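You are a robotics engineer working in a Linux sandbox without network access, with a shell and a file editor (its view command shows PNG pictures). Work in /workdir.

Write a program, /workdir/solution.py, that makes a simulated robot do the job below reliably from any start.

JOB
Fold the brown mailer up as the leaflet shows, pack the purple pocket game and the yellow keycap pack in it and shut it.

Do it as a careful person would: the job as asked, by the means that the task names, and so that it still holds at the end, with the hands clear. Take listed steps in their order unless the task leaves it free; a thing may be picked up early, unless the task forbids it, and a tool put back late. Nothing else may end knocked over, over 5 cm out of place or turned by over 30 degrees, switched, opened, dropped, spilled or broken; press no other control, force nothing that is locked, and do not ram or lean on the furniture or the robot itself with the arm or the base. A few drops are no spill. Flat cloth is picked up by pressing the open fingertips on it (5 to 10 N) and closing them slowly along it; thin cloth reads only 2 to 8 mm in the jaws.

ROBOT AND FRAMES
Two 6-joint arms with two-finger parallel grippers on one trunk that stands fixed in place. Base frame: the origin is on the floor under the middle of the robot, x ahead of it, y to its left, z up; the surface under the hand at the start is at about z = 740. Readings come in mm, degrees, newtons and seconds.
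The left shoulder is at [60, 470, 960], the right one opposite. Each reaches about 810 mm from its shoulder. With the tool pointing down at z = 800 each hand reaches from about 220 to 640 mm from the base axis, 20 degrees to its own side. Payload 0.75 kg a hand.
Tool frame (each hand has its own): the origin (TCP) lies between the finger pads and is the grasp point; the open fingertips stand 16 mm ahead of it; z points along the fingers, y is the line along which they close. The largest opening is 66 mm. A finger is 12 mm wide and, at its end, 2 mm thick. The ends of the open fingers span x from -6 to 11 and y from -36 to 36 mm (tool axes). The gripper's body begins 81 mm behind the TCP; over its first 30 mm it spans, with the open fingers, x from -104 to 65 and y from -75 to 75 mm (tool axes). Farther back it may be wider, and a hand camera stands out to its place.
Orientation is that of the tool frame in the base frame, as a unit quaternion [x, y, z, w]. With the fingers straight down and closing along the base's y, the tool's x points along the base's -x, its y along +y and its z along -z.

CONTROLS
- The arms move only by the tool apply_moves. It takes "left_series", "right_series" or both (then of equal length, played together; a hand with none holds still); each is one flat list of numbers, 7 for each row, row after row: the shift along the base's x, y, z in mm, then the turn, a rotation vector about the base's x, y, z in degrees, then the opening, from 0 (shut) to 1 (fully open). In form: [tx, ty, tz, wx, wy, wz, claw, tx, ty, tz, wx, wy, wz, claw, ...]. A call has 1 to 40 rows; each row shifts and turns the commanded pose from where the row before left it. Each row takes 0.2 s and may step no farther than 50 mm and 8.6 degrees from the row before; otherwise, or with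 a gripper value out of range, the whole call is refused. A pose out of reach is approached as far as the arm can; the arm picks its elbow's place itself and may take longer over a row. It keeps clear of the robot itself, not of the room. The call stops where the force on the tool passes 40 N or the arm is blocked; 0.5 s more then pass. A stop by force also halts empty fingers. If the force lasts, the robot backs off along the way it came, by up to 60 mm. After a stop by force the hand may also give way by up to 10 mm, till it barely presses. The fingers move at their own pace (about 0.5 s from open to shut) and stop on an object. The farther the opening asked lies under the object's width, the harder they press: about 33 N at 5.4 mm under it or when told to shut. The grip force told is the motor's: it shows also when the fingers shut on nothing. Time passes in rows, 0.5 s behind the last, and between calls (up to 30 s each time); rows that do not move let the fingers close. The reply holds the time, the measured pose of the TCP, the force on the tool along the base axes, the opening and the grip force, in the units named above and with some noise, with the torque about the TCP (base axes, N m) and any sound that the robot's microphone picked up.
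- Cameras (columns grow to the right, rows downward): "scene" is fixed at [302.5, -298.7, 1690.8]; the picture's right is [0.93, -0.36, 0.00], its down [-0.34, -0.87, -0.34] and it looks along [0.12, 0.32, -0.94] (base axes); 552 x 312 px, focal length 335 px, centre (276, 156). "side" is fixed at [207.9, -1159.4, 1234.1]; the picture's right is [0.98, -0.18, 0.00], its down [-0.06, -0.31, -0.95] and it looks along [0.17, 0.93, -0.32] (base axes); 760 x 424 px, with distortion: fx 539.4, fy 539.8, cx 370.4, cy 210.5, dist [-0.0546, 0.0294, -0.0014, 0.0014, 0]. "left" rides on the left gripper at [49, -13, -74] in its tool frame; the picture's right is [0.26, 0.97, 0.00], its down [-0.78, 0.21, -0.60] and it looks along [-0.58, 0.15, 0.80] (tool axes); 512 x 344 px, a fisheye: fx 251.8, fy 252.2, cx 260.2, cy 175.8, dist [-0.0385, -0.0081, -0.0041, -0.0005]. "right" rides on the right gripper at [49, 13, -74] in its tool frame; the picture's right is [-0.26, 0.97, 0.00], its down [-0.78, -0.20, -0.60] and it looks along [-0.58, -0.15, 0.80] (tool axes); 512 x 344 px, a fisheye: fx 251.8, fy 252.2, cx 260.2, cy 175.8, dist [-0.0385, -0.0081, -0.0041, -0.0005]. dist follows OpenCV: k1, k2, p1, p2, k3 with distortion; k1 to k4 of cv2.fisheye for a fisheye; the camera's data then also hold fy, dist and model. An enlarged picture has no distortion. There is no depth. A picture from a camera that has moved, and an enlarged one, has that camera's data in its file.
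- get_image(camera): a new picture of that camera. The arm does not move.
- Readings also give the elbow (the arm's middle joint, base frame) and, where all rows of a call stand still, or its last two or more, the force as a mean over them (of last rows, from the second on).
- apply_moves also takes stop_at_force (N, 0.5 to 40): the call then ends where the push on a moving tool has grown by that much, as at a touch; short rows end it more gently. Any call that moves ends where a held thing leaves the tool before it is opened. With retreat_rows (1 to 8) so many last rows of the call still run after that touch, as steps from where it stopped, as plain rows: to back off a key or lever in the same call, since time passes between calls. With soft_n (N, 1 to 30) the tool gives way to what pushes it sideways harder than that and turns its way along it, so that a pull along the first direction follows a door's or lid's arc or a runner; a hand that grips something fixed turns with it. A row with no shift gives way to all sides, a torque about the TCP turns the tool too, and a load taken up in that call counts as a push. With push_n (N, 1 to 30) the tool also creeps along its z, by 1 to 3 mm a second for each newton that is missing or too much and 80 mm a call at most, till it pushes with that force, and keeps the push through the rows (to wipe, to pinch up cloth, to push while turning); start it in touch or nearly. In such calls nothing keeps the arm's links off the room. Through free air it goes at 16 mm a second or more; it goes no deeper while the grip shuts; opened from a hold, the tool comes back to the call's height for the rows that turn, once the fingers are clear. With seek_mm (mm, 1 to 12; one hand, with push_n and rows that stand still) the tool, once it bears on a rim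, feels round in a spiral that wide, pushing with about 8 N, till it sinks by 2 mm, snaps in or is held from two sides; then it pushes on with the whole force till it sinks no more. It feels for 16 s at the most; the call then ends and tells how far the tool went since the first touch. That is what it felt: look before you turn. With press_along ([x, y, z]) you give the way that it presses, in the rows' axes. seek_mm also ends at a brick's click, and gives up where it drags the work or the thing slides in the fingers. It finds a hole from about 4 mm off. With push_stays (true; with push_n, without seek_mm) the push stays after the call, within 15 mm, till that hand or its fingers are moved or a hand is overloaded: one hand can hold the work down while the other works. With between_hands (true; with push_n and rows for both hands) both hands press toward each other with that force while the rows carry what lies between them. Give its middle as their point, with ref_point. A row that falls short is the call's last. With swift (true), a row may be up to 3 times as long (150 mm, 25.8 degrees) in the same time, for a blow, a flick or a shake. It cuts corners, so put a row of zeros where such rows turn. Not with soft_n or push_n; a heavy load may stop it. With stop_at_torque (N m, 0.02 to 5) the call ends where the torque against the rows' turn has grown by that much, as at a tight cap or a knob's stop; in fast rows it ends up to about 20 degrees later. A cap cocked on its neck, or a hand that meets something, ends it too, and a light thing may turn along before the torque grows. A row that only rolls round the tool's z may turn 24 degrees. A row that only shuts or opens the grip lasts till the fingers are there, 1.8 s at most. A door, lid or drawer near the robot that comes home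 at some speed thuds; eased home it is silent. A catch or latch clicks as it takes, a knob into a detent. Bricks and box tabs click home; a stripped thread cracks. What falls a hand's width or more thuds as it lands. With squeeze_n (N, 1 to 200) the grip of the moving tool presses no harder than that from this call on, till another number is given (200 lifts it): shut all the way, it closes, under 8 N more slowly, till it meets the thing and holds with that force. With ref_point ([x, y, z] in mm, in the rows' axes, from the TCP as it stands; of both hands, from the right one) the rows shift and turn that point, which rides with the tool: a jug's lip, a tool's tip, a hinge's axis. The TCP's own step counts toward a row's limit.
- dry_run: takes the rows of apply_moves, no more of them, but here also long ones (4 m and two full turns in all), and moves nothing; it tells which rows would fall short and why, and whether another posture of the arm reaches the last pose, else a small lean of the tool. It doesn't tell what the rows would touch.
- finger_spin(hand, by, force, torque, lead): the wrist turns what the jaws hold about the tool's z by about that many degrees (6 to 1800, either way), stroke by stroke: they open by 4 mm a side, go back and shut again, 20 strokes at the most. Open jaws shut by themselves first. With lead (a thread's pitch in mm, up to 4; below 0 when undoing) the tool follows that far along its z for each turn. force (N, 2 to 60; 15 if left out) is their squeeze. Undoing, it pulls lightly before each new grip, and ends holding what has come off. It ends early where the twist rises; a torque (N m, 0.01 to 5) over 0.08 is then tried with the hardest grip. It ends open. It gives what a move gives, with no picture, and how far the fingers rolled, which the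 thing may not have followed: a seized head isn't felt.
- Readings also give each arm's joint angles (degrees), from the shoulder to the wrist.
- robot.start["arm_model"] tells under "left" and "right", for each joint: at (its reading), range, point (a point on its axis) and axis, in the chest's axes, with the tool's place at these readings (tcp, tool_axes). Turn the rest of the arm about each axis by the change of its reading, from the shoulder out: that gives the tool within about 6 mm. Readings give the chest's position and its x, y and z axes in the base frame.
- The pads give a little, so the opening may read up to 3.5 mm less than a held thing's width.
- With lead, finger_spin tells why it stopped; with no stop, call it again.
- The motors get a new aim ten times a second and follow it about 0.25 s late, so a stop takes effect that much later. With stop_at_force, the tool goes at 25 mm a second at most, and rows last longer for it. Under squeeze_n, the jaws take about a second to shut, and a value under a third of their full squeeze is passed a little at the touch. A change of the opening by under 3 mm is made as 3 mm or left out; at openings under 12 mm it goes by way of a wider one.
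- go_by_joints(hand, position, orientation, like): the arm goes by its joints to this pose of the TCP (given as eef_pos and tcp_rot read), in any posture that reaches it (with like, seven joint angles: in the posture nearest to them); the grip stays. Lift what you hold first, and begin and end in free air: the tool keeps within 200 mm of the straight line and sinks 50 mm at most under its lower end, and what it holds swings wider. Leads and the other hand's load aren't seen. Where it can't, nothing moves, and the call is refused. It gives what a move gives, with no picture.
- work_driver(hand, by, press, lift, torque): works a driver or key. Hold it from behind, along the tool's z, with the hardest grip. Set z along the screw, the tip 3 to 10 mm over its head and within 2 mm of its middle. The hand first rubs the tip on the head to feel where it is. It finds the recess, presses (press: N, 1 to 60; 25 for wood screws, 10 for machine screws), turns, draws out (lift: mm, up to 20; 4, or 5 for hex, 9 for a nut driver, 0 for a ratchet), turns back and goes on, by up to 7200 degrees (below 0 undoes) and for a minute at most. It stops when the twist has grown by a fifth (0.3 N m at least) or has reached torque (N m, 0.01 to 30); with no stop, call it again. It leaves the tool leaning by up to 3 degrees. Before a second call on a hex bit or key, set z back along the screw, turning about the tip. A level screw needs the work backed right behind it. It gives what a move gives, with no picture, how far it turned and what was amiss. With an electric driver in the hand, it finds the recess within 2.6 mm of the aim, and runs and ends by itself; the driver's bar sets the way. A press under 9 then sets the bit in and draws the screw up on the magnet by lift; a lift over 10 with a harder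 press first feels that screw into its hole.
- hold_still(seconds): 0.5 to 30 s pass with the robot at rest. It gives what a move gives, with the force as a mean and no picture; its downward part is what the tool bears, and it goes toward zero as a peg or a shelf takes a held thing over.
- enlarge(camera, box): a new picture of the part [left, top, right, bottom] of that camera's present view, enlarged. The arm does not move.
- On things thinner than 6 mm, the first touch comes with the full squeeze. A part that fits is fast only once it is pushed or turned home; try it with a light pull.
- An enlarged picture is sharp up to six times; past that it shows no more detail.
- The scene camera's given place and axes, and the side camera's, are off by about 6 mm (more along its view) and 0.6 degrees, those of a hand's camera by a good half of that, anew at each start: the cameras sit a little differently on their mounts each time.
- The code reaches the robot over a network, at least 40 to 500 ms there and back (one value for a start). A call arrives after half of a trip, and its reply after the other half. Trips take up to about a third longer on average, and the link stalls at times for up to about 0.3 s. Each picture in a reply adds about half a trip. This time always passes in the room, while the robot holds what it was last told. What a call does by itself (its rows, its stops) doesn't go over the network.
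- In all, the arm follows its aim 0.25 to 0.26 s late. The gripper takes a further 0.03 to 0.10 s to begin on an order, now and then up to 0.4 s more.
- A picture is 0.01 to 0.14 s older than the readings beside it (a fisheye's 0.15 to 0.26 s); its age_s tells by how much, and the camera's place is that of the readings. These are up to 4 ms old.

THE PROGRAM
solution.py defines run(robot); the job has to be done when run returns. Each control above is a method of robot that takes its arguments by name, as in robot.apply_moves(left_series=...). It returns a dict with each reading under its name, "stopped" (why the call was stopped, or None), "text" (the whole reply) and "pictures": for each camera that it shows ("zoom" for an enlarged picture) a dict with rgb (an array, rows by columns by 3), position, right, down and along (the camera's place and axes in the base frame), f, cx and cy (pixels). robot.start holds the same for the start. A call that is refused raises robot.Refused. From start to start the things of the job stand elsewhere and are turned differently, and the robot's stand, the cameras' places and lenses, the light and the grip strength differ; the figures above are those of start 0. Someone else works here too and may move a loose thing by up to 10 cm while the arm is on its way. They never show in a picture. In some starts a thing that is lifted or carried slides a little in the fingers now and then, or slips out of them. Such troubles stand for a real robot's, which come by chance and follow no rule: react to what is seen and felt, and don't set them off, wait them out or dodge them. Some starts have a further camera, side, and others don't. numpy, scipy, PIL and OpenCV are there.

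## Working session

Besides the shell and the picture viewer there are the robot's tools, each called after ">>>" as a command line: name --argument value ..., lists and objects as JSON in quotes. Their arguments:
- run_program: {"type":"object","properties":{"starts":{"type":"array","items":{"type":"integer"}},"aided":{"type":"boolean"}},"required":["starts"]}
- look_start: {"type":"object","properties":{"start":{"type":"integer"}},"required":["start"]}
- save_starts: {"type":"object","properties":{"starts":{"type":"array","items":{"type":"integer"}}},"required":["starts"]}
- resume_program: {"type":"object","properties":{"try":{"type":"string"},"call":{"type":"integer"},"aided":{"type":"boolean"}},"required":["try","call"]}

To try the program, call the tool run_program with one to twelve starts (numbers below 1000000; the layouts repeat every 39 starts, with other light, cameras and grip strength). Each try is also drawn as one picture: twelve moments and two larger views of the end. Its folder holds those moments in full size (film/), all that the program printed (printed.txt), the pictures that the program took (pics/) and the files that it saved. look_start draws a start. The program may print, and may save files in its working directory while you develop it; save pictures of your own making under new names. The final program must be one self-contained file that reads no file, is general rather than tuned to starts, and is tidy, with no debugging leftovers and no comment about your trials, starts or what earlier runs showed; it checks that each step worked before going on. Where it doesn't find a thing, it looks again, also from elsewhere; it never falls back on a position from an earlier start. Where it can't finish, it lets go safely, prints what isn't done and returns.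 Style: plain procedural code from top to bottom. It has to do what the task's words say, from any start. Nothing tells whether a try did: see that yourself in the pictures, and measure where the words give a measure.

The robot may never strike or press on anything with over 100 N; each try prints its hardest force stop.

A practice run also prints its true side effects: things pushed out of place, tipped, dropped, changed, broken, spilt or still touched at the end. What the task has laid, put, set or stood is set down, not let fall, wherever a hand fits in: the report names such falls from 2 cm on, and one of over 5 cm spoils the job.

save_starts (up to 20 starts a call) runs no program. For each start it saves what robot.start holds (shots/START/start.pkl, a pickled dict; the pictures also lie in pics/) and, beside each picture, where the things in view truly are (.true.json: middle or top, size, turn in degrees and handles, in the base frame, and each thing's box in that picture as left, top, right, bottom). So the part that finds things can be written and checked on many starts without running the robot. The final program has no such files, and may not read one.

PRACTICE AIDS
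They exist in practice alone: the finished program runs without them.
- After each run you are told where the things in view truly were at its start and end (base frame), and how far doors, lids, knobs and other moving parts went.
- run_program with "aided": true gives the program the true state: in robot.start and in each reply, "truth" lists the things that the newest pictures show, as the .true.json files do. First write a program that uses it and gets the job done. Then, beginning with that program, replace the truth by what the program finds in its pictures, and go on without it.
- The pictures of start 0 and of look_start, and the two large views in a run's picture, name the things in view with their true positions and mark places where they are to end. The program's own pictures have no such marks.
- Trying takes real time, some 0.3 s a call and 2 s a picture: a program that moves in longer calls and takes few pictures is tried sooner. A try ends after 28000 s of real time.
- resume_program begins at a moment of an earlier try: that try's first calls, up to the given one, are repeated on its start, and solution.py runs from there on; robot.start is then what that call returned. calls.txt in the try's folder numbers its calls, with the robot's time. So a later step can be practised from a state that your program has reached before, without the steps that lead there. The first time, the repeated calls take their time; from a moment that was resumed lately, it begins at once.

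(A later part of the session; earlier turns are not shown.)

```bash
cd /workdir/dev; cat p[0-9]_*.py | grep -v "# DEV" > ../solution.py; python3 -m py_compile ../solution.py; awk 'length>120' ../solution.py; wc ../solution.py; cp ../solution.py final_v2.py; grep -n -i -E "truth|debug|dev|open\(|start [0-9]|trial" ../solution.py
```

```text
 1731 11011 84503 ../solution.py
```

```bash
cd /workdir; sed -n 1,420p solution.py
```

```text
"""Folds the brown mailer, packs the pocket game and the keycap pack in it, and shuts it."""
import re

import cv2
import numpy as np
from scipy.optimize import least_squares
from scipy.spatial.transform import Rotation as Rot

TABLE = 740.0
STAND_FRONT, STAND_TOP = 178.0, 833.0
CARD = 3.0
HANDS = ("left", "right")
SIDE = {"left": 1, "right": -1}
OTHER = {"left": "right", "right": "left"}


class Stuck(Exception):
    """A step that could not be done."""


# ---------------------------------------------------------------- geometry (mm and degrees)

def turn(vector):
    """Rotation matrix of a rotation vector."""
    return cv2.Rodrigues(np.radians(np.asarray(vector, float)))[0]


def turn_vector(matrix):
    return np.degrees(Rot.from_matrix(matrix).as_rotvec())


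def rx(angle):
    return turn((angle, 0, 0))


def ry(angle):
    return turn((0, angle, 0))


def rz(angle):
    return turn((0, 0, angle))


def frame(position=(0, 0, 0), rotation=np.eye(3)):
    pose = np.eye(4)
    pose[:3, :3] = rotation
    pose[:3, 3] = position
    return pose


def twist(six):
    return frame(six[:3], turn(six[3:]))


def hinge(point, axis, angle):
    rotation = turn(np.asarray(axis, float) * angle)
    return frame(point - rotation @ point, rotation)


def carry(pose, points):
    return np.asarray(points, float) @ pose[:3, :3].T + pose[:3, 3]


def inverse(pose):
    return frame(-pose[:3, :3].T @ pose[:3, 3], pose[:3, :3].T)


def shifted(pose, shift):
    return frame(pose[:3, 3] + np.asarray(shift, float), pose[:3, :3])


def squared_up(columns):
    left, _, right = np.linalg.svd(np.column_stack(columns))
    return left @ right


def on_table(place):
    """Frame of a thing that lies on the table at (x, y, yaw)."""
    return frame((place[0], place[1], TABLE), rz(place[2]))


def place_of(pose):
    return np.array([pose[0, 3], pose[1, 3], np.degrees(np.arctan2(pose[1, 0], pose[0, 0]))])


def steps(*keys, count=6):
    """Values in between the given tuples of numbers."""
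    return [value for a, b in zip(keys, keys[1:]) for value in np.linspace(a, b, count + 1)[1:]]


# ---------------------------------------------------------------- shapes of the things
# Mailer frame: u runs from the front wall to the lid, v to the left, z up from the table.

def both_sides(half):
    return half + [(u, -v) for u, v in half[::-1]]


def fore_and_aft(half):
    return half + [(-u, v) for u, v in half[::-1]]


def die_cut():
    """Each panel's name, parent, point on its crease, way out from the crease and outline in the flat blank."""
    panels = [
        ("base", None, (0, 0), (1, 0), both_sides([(52.5, 83.2), (-52.5, 83.2)])),
        ("front", "base", (-52.5, 0), (-1, 0),
         both_sides([(-52.5, 80), (-109.5, 80), (-109.5, 10.5), (-103.5, 8.5), (-99.5, 3)])),
        ("back", "base", (52.5, 0), (1, 0), both_sides([(109.5, 80), (52.5, 80)])),
        ("lid", "back", (109.5, 0), (1, 0), both_sides([(211.2, 72.5), (109.5, 72.5)])),
        ("flap", "lid", (211.2, 0), (1, 0),
         both_sides([(261.7, 45), (260, 53.3), (254.3, 61.7), (247.5, 65.8), (241, 67.2), (211.2, 67.2)])),
    ]
    ear = [(107, 80), (105.6, 103.2), (91.5, 127.7), (60, 127.7), (55.3, 123.3), (55.3, 80)]
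    wing = [(204.5, 72.3), (187.7, 119.5), (155.6, 119.5), (143, 112.4), (131.6, 104), (122.3, 94.8),
            (115.7, 85.3), (112, 76), (111.7, 72.3)]
    inner = [(49.4, 147.1), (46.4, 201.7), (38.3, 201.7), (35.5, 204.5), (19.5, 204.5), (16.5, 201.7)]
    for hand, s in SIDE.items():
        for name, parent, crease, outline in (
            ("front ear", "front", 80, [(-u, v) for u, v in ear]),
            ("back ear", "back", 80, ear),
            ("outer", "base", 83.2, fore_and_aft([(52.5, 83.2), (54, 89), (54, 140.3)])),
            ("top", hand + " outer", 140.3, fore_and_aft([(49.7, 140.3), (49.4, 147.1)])),
            ("inner", hand + " top", 147.1, fore_and_aft(inner)),
            ("wing", "lid", 72.3, wing),
        ):
            panels.append((hand + " " + name, parent, (0, s * crease), (0, s), [(u, s * v) for u, v in outline]))
    return panels


def make_shape(listed, thickness, colour, spacing):
    """Hinged plates, each with points along both of its rims and the direction of the edge there."""
    panels = {}
    for name, parent, crease, outward, outline in listed:
        outline, points, tangents = np.array(outline, float), [], []
        for a, b in zip(outline, np.roll(outline, -1, 0)):
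            length = np.linalg.norm(b - a)
            count = max(round(length / spacing), 1)
            for k in range(count):
                points += [(*(a + (b - a) * (k + 0.5) / count), z) for z in (0, thickness)]
                tangents += [(*((b - a) / length), 0)] * 2
        panels[name] = {"parent": parent, "crease": np.array([*crease, thickness / 2]), "outline": outline,
                        "axis": np.cross([*outward, 0], [0, 0, 1.0]), "outward": np.array([*outward, 0.0]),
                        "rim": np.array(points), "tangents": np.array(tangents),
                        "line": [name] + (panels[parent]["line"] if parent else [])}
    corners = np.vstack([panel["outline"] for panel in panels.values()])
    return {"panels": panels, "thickness": thickness, "colour": colour, "corners": corners}


def make_pack(length, width, height, colour):
    outline = both_sides([(length / 2, width / 2), (-length / 2, width / 2)])
    return {**make_shape([("base", None, (0, 0), (1, 0), outline)], height, colour, 2.5), "width": width}


MAILER = make_shape(die_cut(), CARD, "card", 5.0)
PANELS = MAILER["panels"]
PACKS = {"pocket game": make_pack(82, 56, 17, "purple"), "keycap pack": make_pack(90, 44, 17, "yellow")}


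def panel_frames(folds, panels=PANELS):
    """Where each panel lies in its thing's frame, given the creases' angles."""
    frames = {None: np.eye(4)}
    for name, panel in panels.items():
        frames[name] = frames[panel["parent"]]
        if folds.get(name):
            frames[name] = frames[name] @ hinge(panel["crease"], panel["axis"], folds[name])
    return {name: frames[name] for name in panels}


# ---------------------------------------------------------------- pictures

TABLE_GREEN = np.array([122, 145, 128], np.float32)
CELL = 4.0      # mm per pixel of a top view


def camera_frame(picture):
    return frame(picture["position"], squared_up([picture["right"], picture["down"], picture["along"]]))


def pixels(picture, local):
    """Pixels of points that are given in the camera's own frame."""
    x, y, z = np.moveaxis(np.asarray(local, float), -1, 0)
    k = picture.get("dist")
    if picture.get("model") == "fisheye":
        radius = np.hypot(x, y) + 1e-9
        angle = np.minimum(np.arctan2(radius, z), 1.45)
        t = angle ** 2
        scale = angle * (1 + t * (k[0] + t * (k[1] + t * (k[2] + t * k[3])))) / radius
        a, b = x * scale, y * scale
    else:
        a, b = x / np.maximum(z, 1.0), y / np.maximum(z, 1.0)
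        if k is not None:
            t = np.minimum(a * a + b * b, 2.0)
            scale = 1 + t * (k[0] + t * (k[1] + t * k[4]))
            a, b = (a * scale + 2 * k[2] * a * b + k[3] * (t + 2 * a * a),
                    b * scale + k[2] * (t + 2 * b * b) + 2 * k[3] * a * b)
    return np.stack([a * picture["f"] + picture["cx"], b * picture.get("fy", picture["f"]) + picture["cy"]], -1)


def sample(image, spots):
    spots = np.clip(spots, -9, 9999).astype(np.float32)
    return cv2.remap(image, spots[..., 0], spots[..., 1], cv2.INTER_LINEAR)


def rays_of(picture, camera):
    """The direction in which each pixel looks, near enough."""
    height, width = picture["rgb"].shape[:2]
    a, b = np.meshgrid(np.arange(width) - picture["cx"], np.arange(height) - picture["cy"])
    radius = np.hypot(a, b) + 1e-6
    depth = radius / np.tan(radius / picture["f"]) if picture.get("model") == "fisheye" else picture["f"] + 0 * a
    return np.stack([a, b, depth], -1) @ camera[:3, :3].T / np.hypot(radius, depth)[..., None]


def make_view(picture, camera):
    """A picture as maps of card, purple and yellow: 1 for that colour, -1 for the table, 0 for the grey robot."""
    raw = cv2.GaussianBlur(picture["rgb"].astype(np.float32), (0, 0), 0.8)
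    rays = rays_of(picture, camera)
    ends = camera[:2, 3] + rays[..., :2] * (camera[2, 3] - TABLE) / np.maximum(-rays[..., 2:], 1e-6)
    area = (np.abs(ends - (420, 0)) < (190, 520)).all(-1)
    colours = raw[area & (raw.sum(-1) > 150)]
    table = TABLE_GREEN
    if len(colours) > 300:
        redness = (colours[:, 0] - colours[:, 1]) / colours.sum(1)
        table = np.median(colours[redness < np.percentile(redness, 5) + 0.025], axis=0)
    red, green, blue = np.moveaxis(raw * TABLE_GREEN / table, -1, 0)
    total = red + green + blue + 30
    card = (red - green) / total / 0.057 + np.clip((raw[..., 0] - 240) / 25, 0, 1)
    purple = (blue - green) / total / 0.04
    yellow = np.minimum(2 * card + 0.9, 2 - purple)
    grey = (total < 330) & (np.abs(card) < 0.45) & (np.abs(purple) < 0.5) | (total < 70)
    return {"picture": picture, "camera": camera, "area": area, "steepness": -rays[..., 2], "card": card,
            "purple": np.minimum(purple, 3) * ~grey, "yellow": np.clip(yellow, -1.2, 2) * ~grey}


def votes(view, colour):
    """Firm votes for and against a colour; beyond the work area only those against count."""
    shade = view[colour]
    return (np.clip(2 * shade - 0.7, 0, 1) * view["area"] + np.clip(2 * shade + 0.7, -1, 0)).astype(np.float32)


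def top_view(view, image, centre, half, height):
    """An image laid out on a level plane: rows along x, columns along y."""
    xs, ys = np.meshgrid(*(centre[k] + np.arange(-half[k], half[k] + CELL / 2, CELL) for k in (0, 1)), indexing="ij")
    local = carry(inverse(view["camera"]), np.stack([xs, ys, np.full_like(xs, height)], -1))
    spots = pixels(view["picture"], local)
    spots[local[..., 2] < 0.3 * np.linalg.norm(local, axis=-1)] = -9
    return sample(image, spots)


def fill(mask, corners):
    cv2.fillPoly(mask, [np.round(np.clip(corners, -9000, 9000) * 8).astype(np.int32)], 1, shift=3)


def silhouette(view, camera, shape, frames, scale=1):
    """Mask of a thing as the camera would see it."""
    mask = np.zeros(np.array(view["card"].shape) * scale, np.uint8)
    to_camera = inverse(camera)
    for name, panel in shape["panels"].items():
        outline = panel["outline"]
        dense = np.linspace(outline, np.roll(outline, -1, 0), 6, endpoint=False, axis=1).reshape(-1, 2)
        for z in np.linspace(0, shape["thickness"], int(shape["thickness"] / 2) + 2):
            local = carry(to_camera @ frames[name], np.column_stack([dense, np.full(len(dense), z)]))
            fill(mask, (pixels(view["picture"], local) + 0.5) * scale - 0.5)
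    return mask


def placed(shape, pose, folds):
    return {name: pose @ local for name, local in panel_frames(folds, shape["panels"]).items()}


# ---------------------------------------------------------------- finding things

def with_ring(inside, gap):
    """Weights that average over a mask, and over a ring around it."""
    ring = cv2.dilate(inside, None, iterations=gap + 5) - cv2.dilate(inside, None, iterations=gap)
    return np.float32(inside / inside.sum()), np.float32(ring / ring.sum())


def peak(scores, centre, slack, yaw):
    spot = np.array(np.unravel_index(scores.argmax(), scores.shape))
    return float(scores.max()), np.array([*(centre[:2] - np.array(slack) + spot * CELL), yaw], float)


def search_mailer(folds, views, centre, slack, yaws):
    """The (x, y, yaw) at which the mailer's silhouette fits the views best."""
    size, level, peaks = 72, TABLE + CARD / 2, []
    tops = [top_view(view, votes(view, "card"), centre, np.array(slack) + size * CELL, level) for view in views]
    for yaw in yaws:
        frames, scores = placed(MAILER, on_table((*centre[:2], yaw)), folds), 0
        for view, top in zip(views, tops):
            eye, inside = view["camera"][:3, 3], np.zeros((2 * size + 1,) * 2, np.uint8)
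            for name, panel in PANELS.items():
                corners = carry(frames[name], np.insert(panel["outline"], 2, CARD / 2, axis=1))
                cast = eye + (corners - eye) * (eye[2] - level) / np.maximum(eye[2] - corners[:, 2:], 20)
                fill(inside, ((cast[:, :2] - centre[:2]) / CELL + size)[:, ::-1])
            scores = scores + cv2.matchTemplate(top, np.subtract(*with_ring(inside, 0)), cv2.TM_CCORR)
        peaks.append(peak(scores, centre, slack, yaw))
    return max(peaks, key=lambda found: found[0])[1]


def search_pack(shape, views, centre, slack):
    """How well (0 to 1) and at which (x, y, yaw) the views together show a pack with bare table all around it."""
    size, level, top, peaks = 20, TABLE + shape["thickness"] / 2, 0, []
    for view in views:
        image = votes({**view, "area": 1}, shape["colour"]) * np.clip(view["steepness"] / 0.35 - 1, 0, 1)
        top = top + top_view(view, np.float32(image), centre, np.array(slack) + size * CELL, level)
    top = np.clip(top / 1.2, -1, 1)
    for yaw in range(0, 180, 10):
        inside = np.zeros((2 * size + 1,) * 2, np.uint8)
        fill(inside, (shape["corners"] @ rz(yaw)[:2, :2].T / CELL + size)[:, ::-1])
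        inside, ring = with_ring(inside, 1)
        around = cv2.matchTemplate(np.maximum(top, 2 * top), ring, cv2.TM_CCORR)
        peaks.append(peak((cv2.matchTemplate(top, inside, cv2.TM_CCORR) - around) / 2, centre, slack, yaw))
    return max(peaks, key=lambda found: found[0])


def outline_matches(view, camera, shape, frames, reach):
    """Points of the silhouette that have an edge to the table near them: panel, point, pixels per mm, miss."""
    picture, shade = view["picture"], view[shape["colour"]]
    mask = silhouette(view, camera, shape, frames, 2)
    names = np.concatenate([[name] * len(panel["rim"]) for name, panel in shape["panels"].items()])
    points = np.vstack([carry(frames[name], panel["rim"]) for name, panel in shape["panels"].items()])
    tangents = np.vstack([panel["tangents"] @ frames[name][:3, :3].T for name, panel in shape["panels"].items()])
    local = carry(inverse(camera), points)
    spots = pixels(picture, local)
    slopes = np.stack([pixels(picture, local + 0.1 * axis) - spots for axis in camera[:3, :3]], -1) * 10
    along = np.einsum("nij,nj->ni", slopes, tangents)
    normals = along[:, ::-1] * (1, -1) / (np.linalg.norm(along, axis=1, keepdims=True) + 1e-9)
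    covered = sample(mask, (spots[:, None] + normals[:, None] * np.array([[1], [3], [-1], [-3]])) * 2 + 0.5) > 0
    outward, inward = ~covered[:, :2].any(1), ~covered[:, 2:].any(1)
    normals[inward] *= -1
    twins = spots.reshape(-1, 2, 2)[:, ::-1].reshape(-1, 2)
    keep = (outward != inward) & (local[:, 2] > 15) & (((twins - spots) * normals).sum(1) <= 0)
    keep = np.flatnonzero(keep & (spots > 3).all(1) & (spots < np.array(shade.shape[::-1]) - 4).all(1))
    if not len(keep):
        return names[keep], points[keep], points[keep], np.zeros(0)
    offsets = np.arange(-reach - 3, reach + 3.01, 0.5)
    line = sample(shade, spots[keep, None] + normals[keep, None] * offsets[None, :, None])
    inside, outside = line[:, :-12], line[:, 12:]
    before, after = line[:, 6:-6] - (inside + outside) / 2, line[:, 7:-5] - (inside + outside) / 2
    crossing = (np.minimum(inside, -outside) > 0.44) & (before >= 0) & (after < 0)
    misses = np.where(crossing, offsets[6:-6] + 0.5 * before / np.where(crossing, before - after, 1), np.inf)
    miss = misses[np.arange(len(keep)), np.abs(misses).argmin(1)]
    keep, miss = keep[np.isfinite(miss)], miss[np.isfinite(miss)]
    return names[keep], points[keep], np.einsum("ni,nij->nj", normals[keep], slopes[keep]), miss


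def motion(points, pulls, pose):
    """Pixels that matched points move per mm and degree of a twist of the frame that they ride on."""
    return np.hstack([pulls @ pose[:3, :3], np.radians(np.cross(points - pose[:3, 3], pulls) @ pose[:3, :3])])


def fit_outline(shape, views, pose, folds, doubt, loose, reaches):
    """Robust least squares of a thing's pose, its loose creases and the cameras, from the edges in all views."""
    prior = np.concatenate([doubt, list(loose.values())] + [view["doubt"] for view in views])
    x, first = np.zeros(len(prior)), 6 + len(loose)
    for reach in reaches + (None,):
        fitted = {"pose": pose @ twist(x[:6]),
                  "folds": {**folds, **{name: folds.get(name, 0) + x[6 + k] for k, name in enumerate(loose)}},
                  "cameras": [view["camera"] @ twist(six) for view, six in zip(views, x[first:].reshape(-1, 6))]}
        if reach is None:
            break
        frames, rows, misses = placed(shape, fitted["pose"], fitted["folds"]), [], []
        for k, camera in enumerate(fitted["cameras"]):
            names, points, pulls, miss = outline_matches(views[k], camera, shape, frames, reach)
            slope = np.zeros((len(miss), len(x)))
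            slope[:, :6] = motion(points, pulls, fitted["pose"])
            slope[:, first + 6 * k:first + 6 * k + 6] = -motion(points, pulls, camera)
            for column, name in enumerate(loose, 6):
                riding = np.array([name in PANELS[panel]["line"] for panel in names], bool)
                about = motion(points, pulls, frames[name] @ frame(PANELS[name]["crease"]))
                slope[:, column] = riding * (about[:, 3:] @ PANELS[name]["axis"])
            rows.append(slope)
            misses.append(miss)
        slope, miss = np.vstack(rows), np.concatenate(misses)
        step, scale = np.zeros(len(x)), max(0.8, reach / 3)
        for _ in range(6):
            weight = 1 / (1 + ((slope @ step - miss) / scale) ** 2) ** 2 / (2 * scale) ** 2
            normal = slope.T @ (slope * weight[:, None]) + np.diag(prior ** -2.0)
            step = np.linalg.solve(normal, slope.T @ (weight * miss) - x / prior ** 2)
        x = x + step
    return {**fitted, "spread": np.linalg.inv(normal), "hits": int((np.abs(slope @ step - miss) < 1.2).sum())}


def agreement(views, pose, folds):
    """Square mm of card less square mm of table that the mailer's silhouette covers in all views."""
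    total, frames = 0.0, placed(MAILER, pose, folds)
    for view in views:
        grain = np.linalg.norm(view["camera"][:3, 3] - pose[:3, 3]) / view["picture"]["f"]
        total += (silhouette(view, view["camera"], MAILER, frames) * votes(view, "card")).sum() * grain ** 2
    return total


# ---------------------------------------------------------------- the arms
# A hand's pose is that of its fingertips. A "chain" is an arm as the robot takes it to be, an "arm" is as calibrated.

JOINTS = [0, 1, 3, 4, 5, 6]
FRICTION = np.array([0.17, 1.0, 0.38, 0.17, 0.2, 0.21])     # degrees by which a joint trails its aim
STIFFNESS = np.array([43, 265, 227, 78, 37, 10.4])          # N m per radian
TIP = frame((0, 0, 16))
DOWN = np.diag([-1.0, 1.0, -1.0])
WIDEST = 66.0
BODY = np.array([(x, side * y, -back) for side in (-1, 1)           # corners of the hand's body, from the fingertips
                 for x, y, back in ((-130, 22, 160), (-130, 22, 115), (-18, 74, 95), (18, 74, 95), (65, 23, 86))])


def new_state(robot):
    """All that the program knows: about the arms, the cameras, the mailer and the packs."""
    start = robot.start
    state = {"robot": robot, "reply": start, "lenses": start["pictures"], "folds": {}, "packs": {}, "sights": [],
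             "holder": None, "picked": None, "clicks": 0, "mount": {name: np.zeros(6) for name in start["pictures"]},
             "chain": {}, "arm": {}, "errors": {}, "weight": {}, "command": {}, "doubt": {}, "last": {}}
    chest = frame(start["chest position"], np.array(start["chest axes"]).T)
    for hand in HANDS:
        model = start["arm_model"][hand]
        axes = np.array(model["axis"])[JOINTS]
        state["chain"][hand] = {
            "at": np.array(model["at"])[JOINTS], "range": np.array(model["range"])[JOINTS],
            "points": carry(chest, np.array(model["point"])[JOINTS]),
            "axes": axes / np.linalg.norm(axes, axis=1, keepdims=True) @ chest[:3, :3].T,
            "tip": chest @ frame(model["tcp"], squared_up(model["tool_axes"])) @ TIP}
```

>>> run_program --starts '[41028,77225,150042,262015,333355,409136,500004,618034,707107,866028]' --aided false

```text
start 41028: the program ran to its end; ended at 988 s after 418 calls; force stops 0; side effects: none; picture: runs/099_start41028/film.png
truly, at the start (base frame, mm): brown mailer middle [350.0, -12.0, 741.0], turned -87.0 degrees; purple pocket game middle [488.0, 217.0, 748.0], turned -73.0 degrees; brown mailer inside top [354.0, -12.0, 743.0], turned -87.0 degrees; yellow keycap pack middle [487.0, -320.0, 748.0], turned 65.0 degrees; brown mailer left wall top middle [342.0, 132.0, 741.0], turned to 0.0 degrees (shut 90.0, open 0.0); brown mailer left outer wall middle [344.0, 100.0, 741.0], turned to -0.0 degrees (shut 90.0, open 0.0); brown mailer left inner wall middle [341.0, 163.0, 741.0], turned to 0.0 degrees (shut 90.0, open 0.0); brown mailer left front ear middle [265.0, 86.0, 741.0], turned to -0.0 degrees (shut 90.0, open 0.0); brown mailer right inner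 wall middle [360.0, -187.0, 741.0], turned to 0.0 degrees (shut 90.0, open 0.0); brown mailer left back ear middle [424.0, 95.0, 741.0], turned to 0.0 degrees (shut 90.0, open 0.0); brown mailer right wall top middle [358.0, -156.0, 741.0], turned to 0.0 degrees (shut 90.0, open 0.0); brown mailer right outer wall middle [356.0, -124.0, 741.0], turned to -0.0 degrees (shut 90.0, open 0.0); brown mailer right front ear middle [277.0, -119.0, 741.0], turned to -0.0 degrees (shut 90.0, open 0.0); brown mailer right back ear middle [435.0, -110.0, 741.0], turned to 0.0 degrees (shut 90.0, open 0.0); brown mailer front wall middle [270.0, -17.0, 741.0], turned to -0.0 degrees (shut 90.0, open 0.0); brown mailer back wall middle [431.0, -8.0, 741.0], turned to -0.0 degrees (shut 90.0, open 0.0)
truly, at the end (base frame, mm): brown mailer middle [383.0, -7.0, 741.0], turned -93.0 degrees; purple pocket game middle [387.0, -8.0, 751.0], turned 87.0 degrees; brown mailer inside top [387.0, -7.0, 743.0], turned -93.0 degrees; yellow keycap pack middle [388.0, -8.0, 768.0], turned -93.0 degrees; brown mailer right wall top middle [379.0, -87.0, 798.0], turned to 94.3 degrees (shut 90.0, open 0.0); brown mailer left wall top middle [387.0, 74.0, 798.0], turned to 93.8 degrees (shut 90.0, open 0.0); brown mailer right outer wall middle [379.0, -90.0, 770.0], turned to 89.5 degrees (shut 90.0, open 0.0); brown mailer right front ear middle [349.0, -85.0, 769.0], turned to 89.5 degrees (shut 90.0, open 0.0); brown mailer right lid wing middle [381.0, -79.0, 775.0], turned to 88.9 degrees (shut 90.0, open 0.0); brown mailer right inner wall middle [379.0, -83.0, 770.0], turned to 85.0 degrees (shut 90.0, open 0.0); brown mailer left front ear middle [357.0, 75.0, 769.0], turned to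 89.5 degrees (shut 90.0, open 0.0); brown mailer right back ear middle [408.0, -88.0, 768.0], turned to 89.5 degrees (shut 90.0, open 0.0); brown mailer left outer wall middle [387.0, 77.0, 770.0], turned to 89.5 degrees (shut 90.0, open 0.0); brown mailer left inner wall middle [386.0, 70.0, 770.0], turned to 85.4 degrees (shut 90.0, open 0.0); brown mailer left lid wing middle [387.0, 64.0, 776.0], turned to 93.0 degrees (shut 90.0, open 0.0); brown mailer left back ear middle [416.0, 72.0, 768.0], turned to 89.5 degrees (shut 90.0, open 0.0)
truly, parts that move: brown mailer left wall top turns from 90 (shut) to 0 (open) degrees: 0 at the start, -0.2 to 98.9 on the way, 93.8 at the end; brown mailer left outer wall turns from 90 (shut) to 0 (open) degrees: -0 at the start, -0.3 to 90.5 on the way, 89.5 at the end; brown mailer left inner wall turns from 90 (shut) to 0 (open) degrees: 0 at the start, 0 to 106.3 on the way, 85.4 at the end; brown mailer left front ear turns from 90 (shut) to 0 (open) degrees: -0 at the start, -27.8 to 163 on the way, 89.5 at the end; brown mailer right inner wall turns from 90 (shut) to 0 (open) degrees: 0 at the start, 0 to 108.5 on the way, 85 at the end; brown mailer left back ear turns from 90 (shut) to 0 (open) degrees: 0 at the start, -37.8 to 159.5 on the way, 89.5 at the end; brown mailer right wall top turns from 90 (shut) to 0 (open) degrees: 0 at the start, -0.1 to 98.9 on the way, 94.3 at the end; brown mailer right outer wall turns from 90 (shut) to 0 (open) degrees: -0 at the start, -0.2 to 90.5 on the way, 89.5 at the end

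start 77225: the program ran to its end; ended at 1043 s after 432 calls; force stops 0; side effects: none; picture: runs/099_start77225/film.png
truly, at the start (base frame, mm): brown mailer middle [366.0, 60.0, 741.0], turned -77.0 degrees; purple pocket game middle [431.0, 277.0, 748.0], turned 117.0 degrees; brown mailer inside top [370.0, 61.0, 743.0], turned -77.0 degrees; yellow keycap pack middle [366.0, -253.0, 748.0], turned -166.0 degrees; brown mailer right front ear middle [312.0, -58.0, 741.0], turned to -0.0 degrees (shut 90.0, open 0.0); brown mailer right wall top middle [398.0, -80.0, 741.0], turned to 0.0 degrees (shut 90.0, open 0.0); brown mailer right inner wall middle [405.0, -111.0, 741.0], turned to 0.0 degrees (shut 90.0, open 0.0); brown mailer right outer wall middle [391.0, -49.0, 741.0], turned to -0.0 degrees (shut 90.0, open 0.0); brown mailer right back ear middle [467.0, -22.0, 741.0], turned to 0.0 degrees (shut 90.0, open 0.0); brown mailer left wall top middle [334.0, 200.0, 741.0], turned to 0.0 degrees (shut 90.0, open 0.0); brown mailer left inner wall middle [326.0, 230.0, 741.0], turned to 0.0 degrees (shut 90.0, open 0.0); brown mailer left outer wall middle [341.0, 169.0, 741.0], turned to -0.0 degrees (shut 90.0, open 0.0); brown mailer front wall middle [287.0, 42.0, 741.0], turned to 0.0 degrees (shut 90.0, open 0.0); brown mailer left back ear middle [420.0, 178.0, 741.0], turned to 0.0 degrees (shut 90.0, open 0.0); brown mailer left front ear middle [265.0, 142.0, 741.0], turned to -0.0 degrees (shut 90.0, open 0.0); brown mailer left lid wing middle [502.0, 186.0, 741.0], turned to 0.0 degrees (shut 90.0, open 0.0)
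truly, at the end (base frame, mm): brown mailer middle [410.0, 2.0, 741.0], turned -84.0 degrees; purple pocket game middle [413.0, 4.0, 751.0], turned -85.0 degrees; brown mailer inside top [414.0, 2.0, 743.0], turned -84.0 degrees; yellow keycap pack middle [414.0, 0.0, 768.0], turned 96.0 degrees; brown mailer left wall top middle [402.0, 81.0, 798.0], turned to 93.7 degrees (shut 90.0, open 0.0); brown mailer right wall top middle [418.0, -78.0, 798.0], turned to 93.7 degrees (shut 90.0, open 0.0); brown mailer left front ear middle [372.0, 78.0, 769.0], turned to 89.4 degrees (shut 90.0, open 0.0); brown mailer left outer wall middle [402.0, 85.0, 770.0], turned to 89.5 degrees (shut 90.0, open 0.0); brown mailer left inner wall middle [402.0, 78.0, 770.0], turned to 85.5 degrees (shut 90.0, open 0.0); brown mailer right front ear middle [388.0, -81.0, 769.0], turned to 89.4 degrees (shut 90.0, open 0.0); brown mailer left lid wing middle [404.0, 72.0, 775.0], turned to 92.8 degrees (shut 90.0, open 0.0); brown mailer left back ear middle [431.0, 84.0, 768.0], turned to 89.5 degrees (shut 90.0, open 0.0); brown mailer right outer wall middle [418.0, -82.0, 770.0], turned to 89.5 degrees (shut 90.0, open 0.0); brown mailer right inner wall middle [417.0, -74.0, 770.0], turned to 85.5 degrees (shut 90.0, open 0.0); brown mailer right lid wing middle [418.0, -70.0, 775.0], turned to 90.0 degrees (shut 90.0, open 0.0); brown mailer right back ear middle [447.0, -75.0, 768.0], turned to 89.5 degrees (shut 90.0, open 0.0)
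truly, parts that move: brown mailer right front ear turns from 90 (shut) to 0 (open) degrees: -0 at the start, -27.8 to 161.4 on the way, 89.4 at the end; brown mailer right wall top turns from 90 (shut) to 0 (open) degrees: 0 at the start, -0.3 to 98.6 on the way, 93.7 at the end; brown mailer right inner wall turns from 90 (shut) to 0 (open) degrees: 0 at the start, 0 to 105.7 on the way, 85.5 at the end; brown mailer right outer wall turns from 90 (shut) to 0 (open) degrees: -0 at the start, -0.3 to 90.6 on the way, 89.5 at the end; brown mailer right back ear turns from 90 (shut) to 0 (open) degrees: 0 at the start, -40 to 161.1 on the way, 89.5 at the end; brown mailer left wall top turns from 90 (shut) to 0 (open) degrees: 0 at the start, -0.3 to 98.9 on the way, 93.7 at the end; brown mailer left inner wall turns from 90 (shut) to 0 (open) degrees: 0 at the start, 0 to 105.1 on the way, 85.5 at the end; brown mailer left outer wall turns from 90 (shut) to 0 (open) degrees: -0 at the start, -0.2 to 90.5 on the way, 89.5 at the end

start 150042: the program ran to its end; ended at 1001 s after 402 calls; force stops 0; side effects: none; picture: runs/099_start150042/film.png
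truly, at the start (base frame, mm): brown mailer middle [313.0, -56.0, 741.0], turned -65.0 degrees; purple pocket game middle [393.0, 180.0, 748.0], turned -12.0 degrees; brown mailer inside top [317.0, -54.0, 743.0], turned -65.0 degrees; yellow keycap pack middle [370.0, -384.0, 748.0], turned -172.0 degrees; brown mailer left back ear middle [342.0, 71.0, 741.0], turned to 0.0 degrees (shut 90.0, open 0.0); brown mailer back wall middle [387.0, -22.0, 741.0], turned to -0.0 degrees (shut 90.0, open 0.0); brown mailer left lid wing middle [421.0, 96.0, 741.0], turned to 0.0 degrees (shut 90.0, open 0.0); brown mailer left outer wall middle [266.0, 46.0, 741.0], turned to -0.0 degrees (shut 90.0, open 0.0); brown mailer left wall top middle [253.0, 75.0, 741.0], turned to 0.0 degrees (shut 90.0, open 0.0); brown mailer lid middle [459.0, 11.0, 741.0], turned to -0.0 degrees (shut 90.0, open 0.0); brown mailer left inner wall middle [240.0, 103.0, 741.0], turned to 0.0 degrees (shut 90.0, open 0.0); brown mailer left front ear middle [198.0, 4.0, 741.0], turned to -0.0 degrees (shut 90.0, open 0.0); brown mailer tuck flap middle [528.0, 43.0, 741.0], turned to -0.0 degrees (shut 90.0, open 0.0); brown mailer front wall middle [240.0, -90.0, 741.0], turned to 0.0 degrees (shut 90.0, open 0.0); brown mailer right back ear middle [428.0, -116.0, 741.0], turned to 0.0 degrees (shut 90.0, open 0.0); brown mailer right lid wing middle [498.0, -73.0, 741.0], turned to 0.0 degrees (shut 90.0, open 0.0)
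truly, at the end (base frame, mm): brown mailer middle [388.0, -3.0, 741.0], turned -90.0 degrees; purple pocket game middle [395.0, -1.0, 751.0], turned 90.0 degrees; brown mailer inside top [392.0, -3.0, 743.0], turned -90.0 degrees; yellow keycap pack middle [393.0, -5.0, 768.0], turned -90.0 degrees; brown mailer right wall top middle [387.0, -83.0, 798.0], turned to 94.2 degrees (shut 90.0, open 0.0); brown mailer left wall top middle [388.0, 77.0, 798.0], turned to 94.4 degrees (shut 90.0, open 0.0); brown mailer right front ear middle [358.0, -83.0, 769.0], turned to 89.5 degrees (shut 90.0, open 0.0); brown mailer right outer wall middle [387.0, -87.0, 770.0], turned to 89.5 degrees (shut 90.0, open 0.0); brown mailer right inner wall middle [387.0, -80.0, 770.0], turned to 85.1 degrees (shut 90.0, open 0.0); brown mailer right lid wing middle [388.0, -75.0, 775.0], turned to 90.5 degrees (shut 90.0, open 0.0); brown mailer left front ear middle [358.0, 77.0, 769.0], turned to 89.5 degrees (shut 90.0, open 0.0); brown mailer left outer wall middle [388.0, 80.0, 770.0], turned to 89.5 degrees (shut 90.0, open 0.0); brown mailer right back ear middle [416.0, -83.0, 768.0], turned to 89.5 degrees (shut 90.0, open 0.0); brown mailer left inner wall middle [388.0, 73.0, 770.0], turned to 84.8 degrees (shut 90.0, open 0.0); brown mailer left lid wing middle [389.0, 69.0, 775.0], turned to 89.9 degrees (shut 90.0, open 0.0); brown mailer left back ear middle [417.0, 77.0, 768.0], turned to 89.5 degrees (shut 90.0, open 0.0)
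truly, parts that move: brown mailer left back ear turns from 90 (shut) to 0 (open) degrees: 0 at the start, -38.8 to 161.7 on the way, 89.5 at the end; brown mailer back wall turns from 90 (shut) to 0 (open) degrees: -0 at the start, -0.1 to 151.5 on the way, 91.1 at the end; brown mailer left lid wing turns from 90 (shut) to 0 (open) degrees: 0 at the start, 0 to 156.7 on the way, 89.9 at the end; brown mailer left outer wall turns from 90 (shut) to 0 (open) degrees: -0 at the start, -3.5 to 90.6 on the way, 89.5 at the end; brown mailer left wall top turns from 90 (shut) to 0 (open) degrees: 0 at the start, -0.6 to 98.6 on the way, 94.4 at the end; brown mailer lid turns from 90 (shut) to 0 (open) degrees: -0 at the start, -3.2 to 91.5 on the way, 91.4 at the end; brown mailer left inner wall turns from 90 (shut) to 0 (open) degrees: 0 at the start, 0 to 100.7 on the way, 84.8 at the end; brown mailer left front ear turns from 90 (shut) to 0 (open) degrees: -0 at the start, -25 to 160.3 on the way, 89.5 at the end

start 262015: the program ran to its end; ended at 1109 s after 431 calls; force stops 0; side effects: none; picture: runs/099_start262015/film.png
truly, at the start (base frame, mm): brown mailer middle [276.0, 10.0, 741.0], turned -57.0 degrees; purple pocket game middle [374.0, 321.0, 748.0], turned 142.0 degrees; brown mailer inside top [279.0, 12.0, 743.0], turned -57.0 degrees; yellow keycap pack middle [299.0, -244.0, 748.0], turned -73.0 degrees; brown mailer left back ear middle [287.0, 140.0, 741.0], turned to 0.0 degrees (shut 90.0, open 0.0); brown mailer left lid wing middle [361.0, 175.0, 741.0], turned to 0.0 degrees (shut 90.0, open 0.0); brown mailer right wall top middle [354.0, -111.0, 741.0], turned to 0.0 degrees (shut 90.0, open 0.0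); brown mailer back wall middle [344.0, 54.0, 741.0], turned to -0.0 degrees (shut 90.0, open 0.0); brown mailer right outer wall middle [336.0, -84.0, 741.0], turned to -0.0 degrees (shut 90.0, open 0.0); brown mailer right inner wall middle [371.0, -137.0, 741.0], turned to 0.0 degrees (shut 90.0, open 0.0); brown mailer lid middle [411.0, 97.0, 741.0], turned to -0.0 degrees (shut 90.0, open 0.0); brown mailer right front ear middle [265.0, -119.0, 741.0], turned to -0.0 degrees (shut 90.0, open 0.0); brown mailer right back ear middle [399.0, -33.0, 741.0], turned to 0.0 degrees (shut 90.0, open 0.0); brown mailer left outer wall middle [216.0, 105.0, 741.0], turned to -0.0 degrees (shut 90.0, open 0.0); brown mailer left wall top middle [198.0, 131.0, 741.0], turned to 0.0 degrees (shut 90.0, open 0.0); brown mailer tuck flap middle [475.0, 138.0, 741.0], turned to -0.0 degrees (shut 90.0, open 0.0)
truly, at the end (base frame, mm): brown mailer middle [395.0, 8.0, 741.0], turned -86.0 degrees; purple pocket game middle [399.0, 9.0, 751.0], turned -86.0 degrees; brown mailer inside top [399.0, 8.0, 743.0], turned -86.0 degrees; yellow keycap pack middle [400.0, 10.0, 768.0], turned -86.0 degrees; brown mailer left wall top middle [389.0, 88.0, 798.0], turned to 94.1 degrees (shut 90.0, open 0.0); brown mailer left front ear middle [359.0, 85.0, 769.0], turned to 89.4 degrees (shut 90.0, open 0.0); brown mailer left outer wall middle [388.0, 91.0, 770.0], turned to 89.5 degrees (shut 90.0, open 0.0); brown mailer right wall top middle [401.0, -72.0, 798.0], turned to 93.7 degrees (shut 90.0, open 0.0); brown mailer left inner wall middle [389.0, 84.0, 770.0], turned to 85.2 degrees (shut 90.0, open 0.0); brown mailer left lid wing middle [390.0, 79.0, 775.0], turned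 to 90.7 degrees (shut 90.0, open 0.0); brown mailer left back ear middle [418.0, 90.0, 768.0], turned to 89.5 degrees (shut 90.0, open 0.0); brown mailer right front ear middle [371.0, -75.0, 769.0], turned to 89.4 degrees (shut 90.0, open 0.0); brown mailer right outer wall middle [401.0, -76.0, 770.0], turned to 89.5 degrees (shut 90.0, open 0.0); brown mailer right inner wall middle [401.0, -69.0, 770.0], turned to 85.5 degrees (shut 90.0, open 0.0); brown mailer right lid wing middle [401.0, -63.0, 775.0], turned to 93.2 degrees (shut 90.0, open 0.0); brown mailer right back ear middle [430.0, -70.0, 768.0], turned to 89.5 degrees (shut 90.0, open 0.0)
truly, parts that move: brown mailer left back ear turns from 90 (shut) to 0 (open) degrees: 0 at the start, -40 to 157.2 on the way, 89.5 at the end; brown mailer left lid wing turns from 90 (shut) to 0 (open) degrees: 0 at the start, -6.2 to 155.3 on the way, 90.7 at the end; brown mailer right wall top turns from 90 (shut) to 0 (open) degrees: 0 at the start, -0.6 to 98.7 on the way, 93.7 at the end; brown mailer back wall turns from 90 (shut) to 0 (open) degrees: -0 at the start, -0.2 to 151.9 on the way, 91.1 at the end; brown mailer right outer wall turns from 90 (shut) to 0 (open) degrees: -0 at the start, -5.4 to 90.5 on the way, 89.5 at the end; brown mailer right inner wall turns from 90 (shut) to 0 (open) degrees: 0 at the start, 0 to 105.9 on the way, 85.5 at the end; brown mailer lid turns from 90 (shut) to 0 (open) degrees: -0 at the start, -1 to 91.5 on the way, 91.5 at the end; brown mailer right front ear turns from 90 (shut) to 0 (open) degrees: -0 at the start, -27 to 161.2 on the way, 89.4 at the end

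start 333355: the program ran to its end; ended at 1045 s after 429 calls; force stops 0; side effects: none; picture: runs/099_start333355/film.png
truly, at the start (base frame, mm): brown mailer middle [239.0, -50.0, 741.0], turned -83.0 degrees; purple pocket game middle [334.0, 266.0, 748.0], turned 170.0 degrees; brown mailer inside top [243.0, -50.0, 743.0], turned -83.0 degrees; yellow keycap pack middle [313.0, -324.0, 748.0], turned -136.0 degrees; brown mailer left lid wing middle [387.0, 62.0, 741.0], turned to 0.0 degrees (shut 90.0, open 0.0); brown mailer right back ear middle [330.0, -142.0, 741.0], turned to 0.0 degrees (shut 90.0, open 0.0); brown mailer left back ear middle [305.0, 62.0, 741.0], turned to 0.0 degrees (shut 90.0, open 0.0); brown mailer right lid wing middle [410.0, -122.0, 741.0], turned to 0.0 degrees (shut 90.0, open 0.0); brown mailer right inner wall middle [260.0, -224.0, 741.0], turned to 0.0 degrees (shut 90.0, open 0.0); brown mailer right wall top middle [256.0, -193.0, 741.0], turned to 0.0 degrees (shut 90.0, open 0.0); brown mailer right outer wall middle [252.0, -161.0, 741.0], turned to -0.0 degrees (shut 90.0, open 0.0); brown mailer lid middle [398.0, -30.0, 741.0], turned to -0.0 degrees (shut 90.0, open 0.0); brown mailer back wall middle [319.0, -40.0, 741.0], turned to -0.0 degrees (shut 90.0, open 0.0); brown mailer left outer wall middle [225.0, 61.0, 741.0], turned to -0.0 degrees (shut 90.0, open 0.0); brown mailer left wall top middle [221.0, 93.0, 741.0], turned to 0.0 degrees (shut 90.0, open 0.0); brown mailer left inner wall middle [217.0, 124.0, 741.0], turned to 0.0 degrees (shut 90.0, open 0.0)
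truly, at the end (base frame, mm): brown mailer middle [363.0, 6.0, 741.0], turned -86.0 degrees; purple pocket game middle [367.0, 9.0, 751.0], turned -86.0 degrees; brown mailer inside top [367.0, 6.0, 743.0], turned -86.0 degrees; yellow keycap pack middle [368.0, 6.0, 768.0], turned 94.0 degrees; brown mailer left wall top middle [357.0, 86.0, 798.0], turned to 94.6 degrees (shut 90.0, open 0.0); brown mailer right wall top middle [368.0, -75.0, 798.0], turned to 93.5 degrees (shut 90.0, open 0.0); brown mailer left outer wall middle [357.0, 89.0, 770.0], turned to 89.5 degrees (shut 90.0, open 0.0); brown mailer right front ear middle [338.0, -76.0, 769.0], turned to 89.4 degrees (shut 90.0, open 0.0); brown mailer left inner wall middle [358.0, 82.0, 770.0], turned to 84.7 degrees (shut 90.0, open 0.0); brown mailer right outer wall middle [369.0, -78.0, 770.0], turned to 89.5 degrees (shut 90.0, open 0.0); brown mailer left lid wing middle [359.0, 77.0, 775.0], turned to 92.2 degrees (shut 90.0, open 0.0); brown mailer left back ear middle [386.0, 87.0, 768.0], turned to 89.5 degrees (shut 90.0, open 0.0); brown mailer right inner wall middle [368.0, -71.0, 770.0], turned to 85.7 degrees (shut 90.0, open 0.0); brown mailer right lid wing middle [369.0, -65.0, 775.0], turned to 92.4 degrees (shut 90.0, open 0.0); brown mailer right back ear middle [397.0, -72.0, 768.0], turned to 89.5 degrees (shut 90.0, open 0.0); brown mailer lid middle [363.0, 6.0, 796.0], turned to 91.5 degrees (shut 90.0, open 0.0)
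truly, parts that move: brown mailer left lid wing turns from 90 (shut) to 0 (open) degrees: 0 at the start, -6.6 to 158.4 on the way, 92.2 at the end; brown mailer right back ear turns from 90 (shut) to 0 (open) degrees: 0 at the start, -40.7 to 158.4 on the way, 89.5 at the end; brown mailer left back ear turns from 90 (shut) to 0 (open) degrees: 0 at the start, -40.7 to 161.2 on the way, 89.5 at the end; brown mailer right lid wing turns from 90 (shut) to 0 (open) degrees: 0 at the start, 0 to 158.6 on the way, 92.4 at the end; brown mailer right inner wall turns from 90 (shut) to 0 (open) degrees: 0 at the start, 0 to 105.8 on the way, 85.7 at the end; brown mailer right wall top turns from 90 (shut) to 0 (open) degrees: 0 at the start, -0.5 to 98.9 on the way, 93.5 at the end; brown mailer right outer wall turns from 90 (shut) to 0 (open) degrees: -0 at the start, -0.3 to 90.5 on the way, 89.5 at the end; brown mailer lid turns from 90 (shut) to 0 (open) degrees: -0 at the start, -2.1 to 91.5 on the way, 91.5 at the end

start 409136: the program ran to its end; ended at 1033 s after 441 calls; force stops 0; side effects: none; picture: runs/099_start409136/film.png
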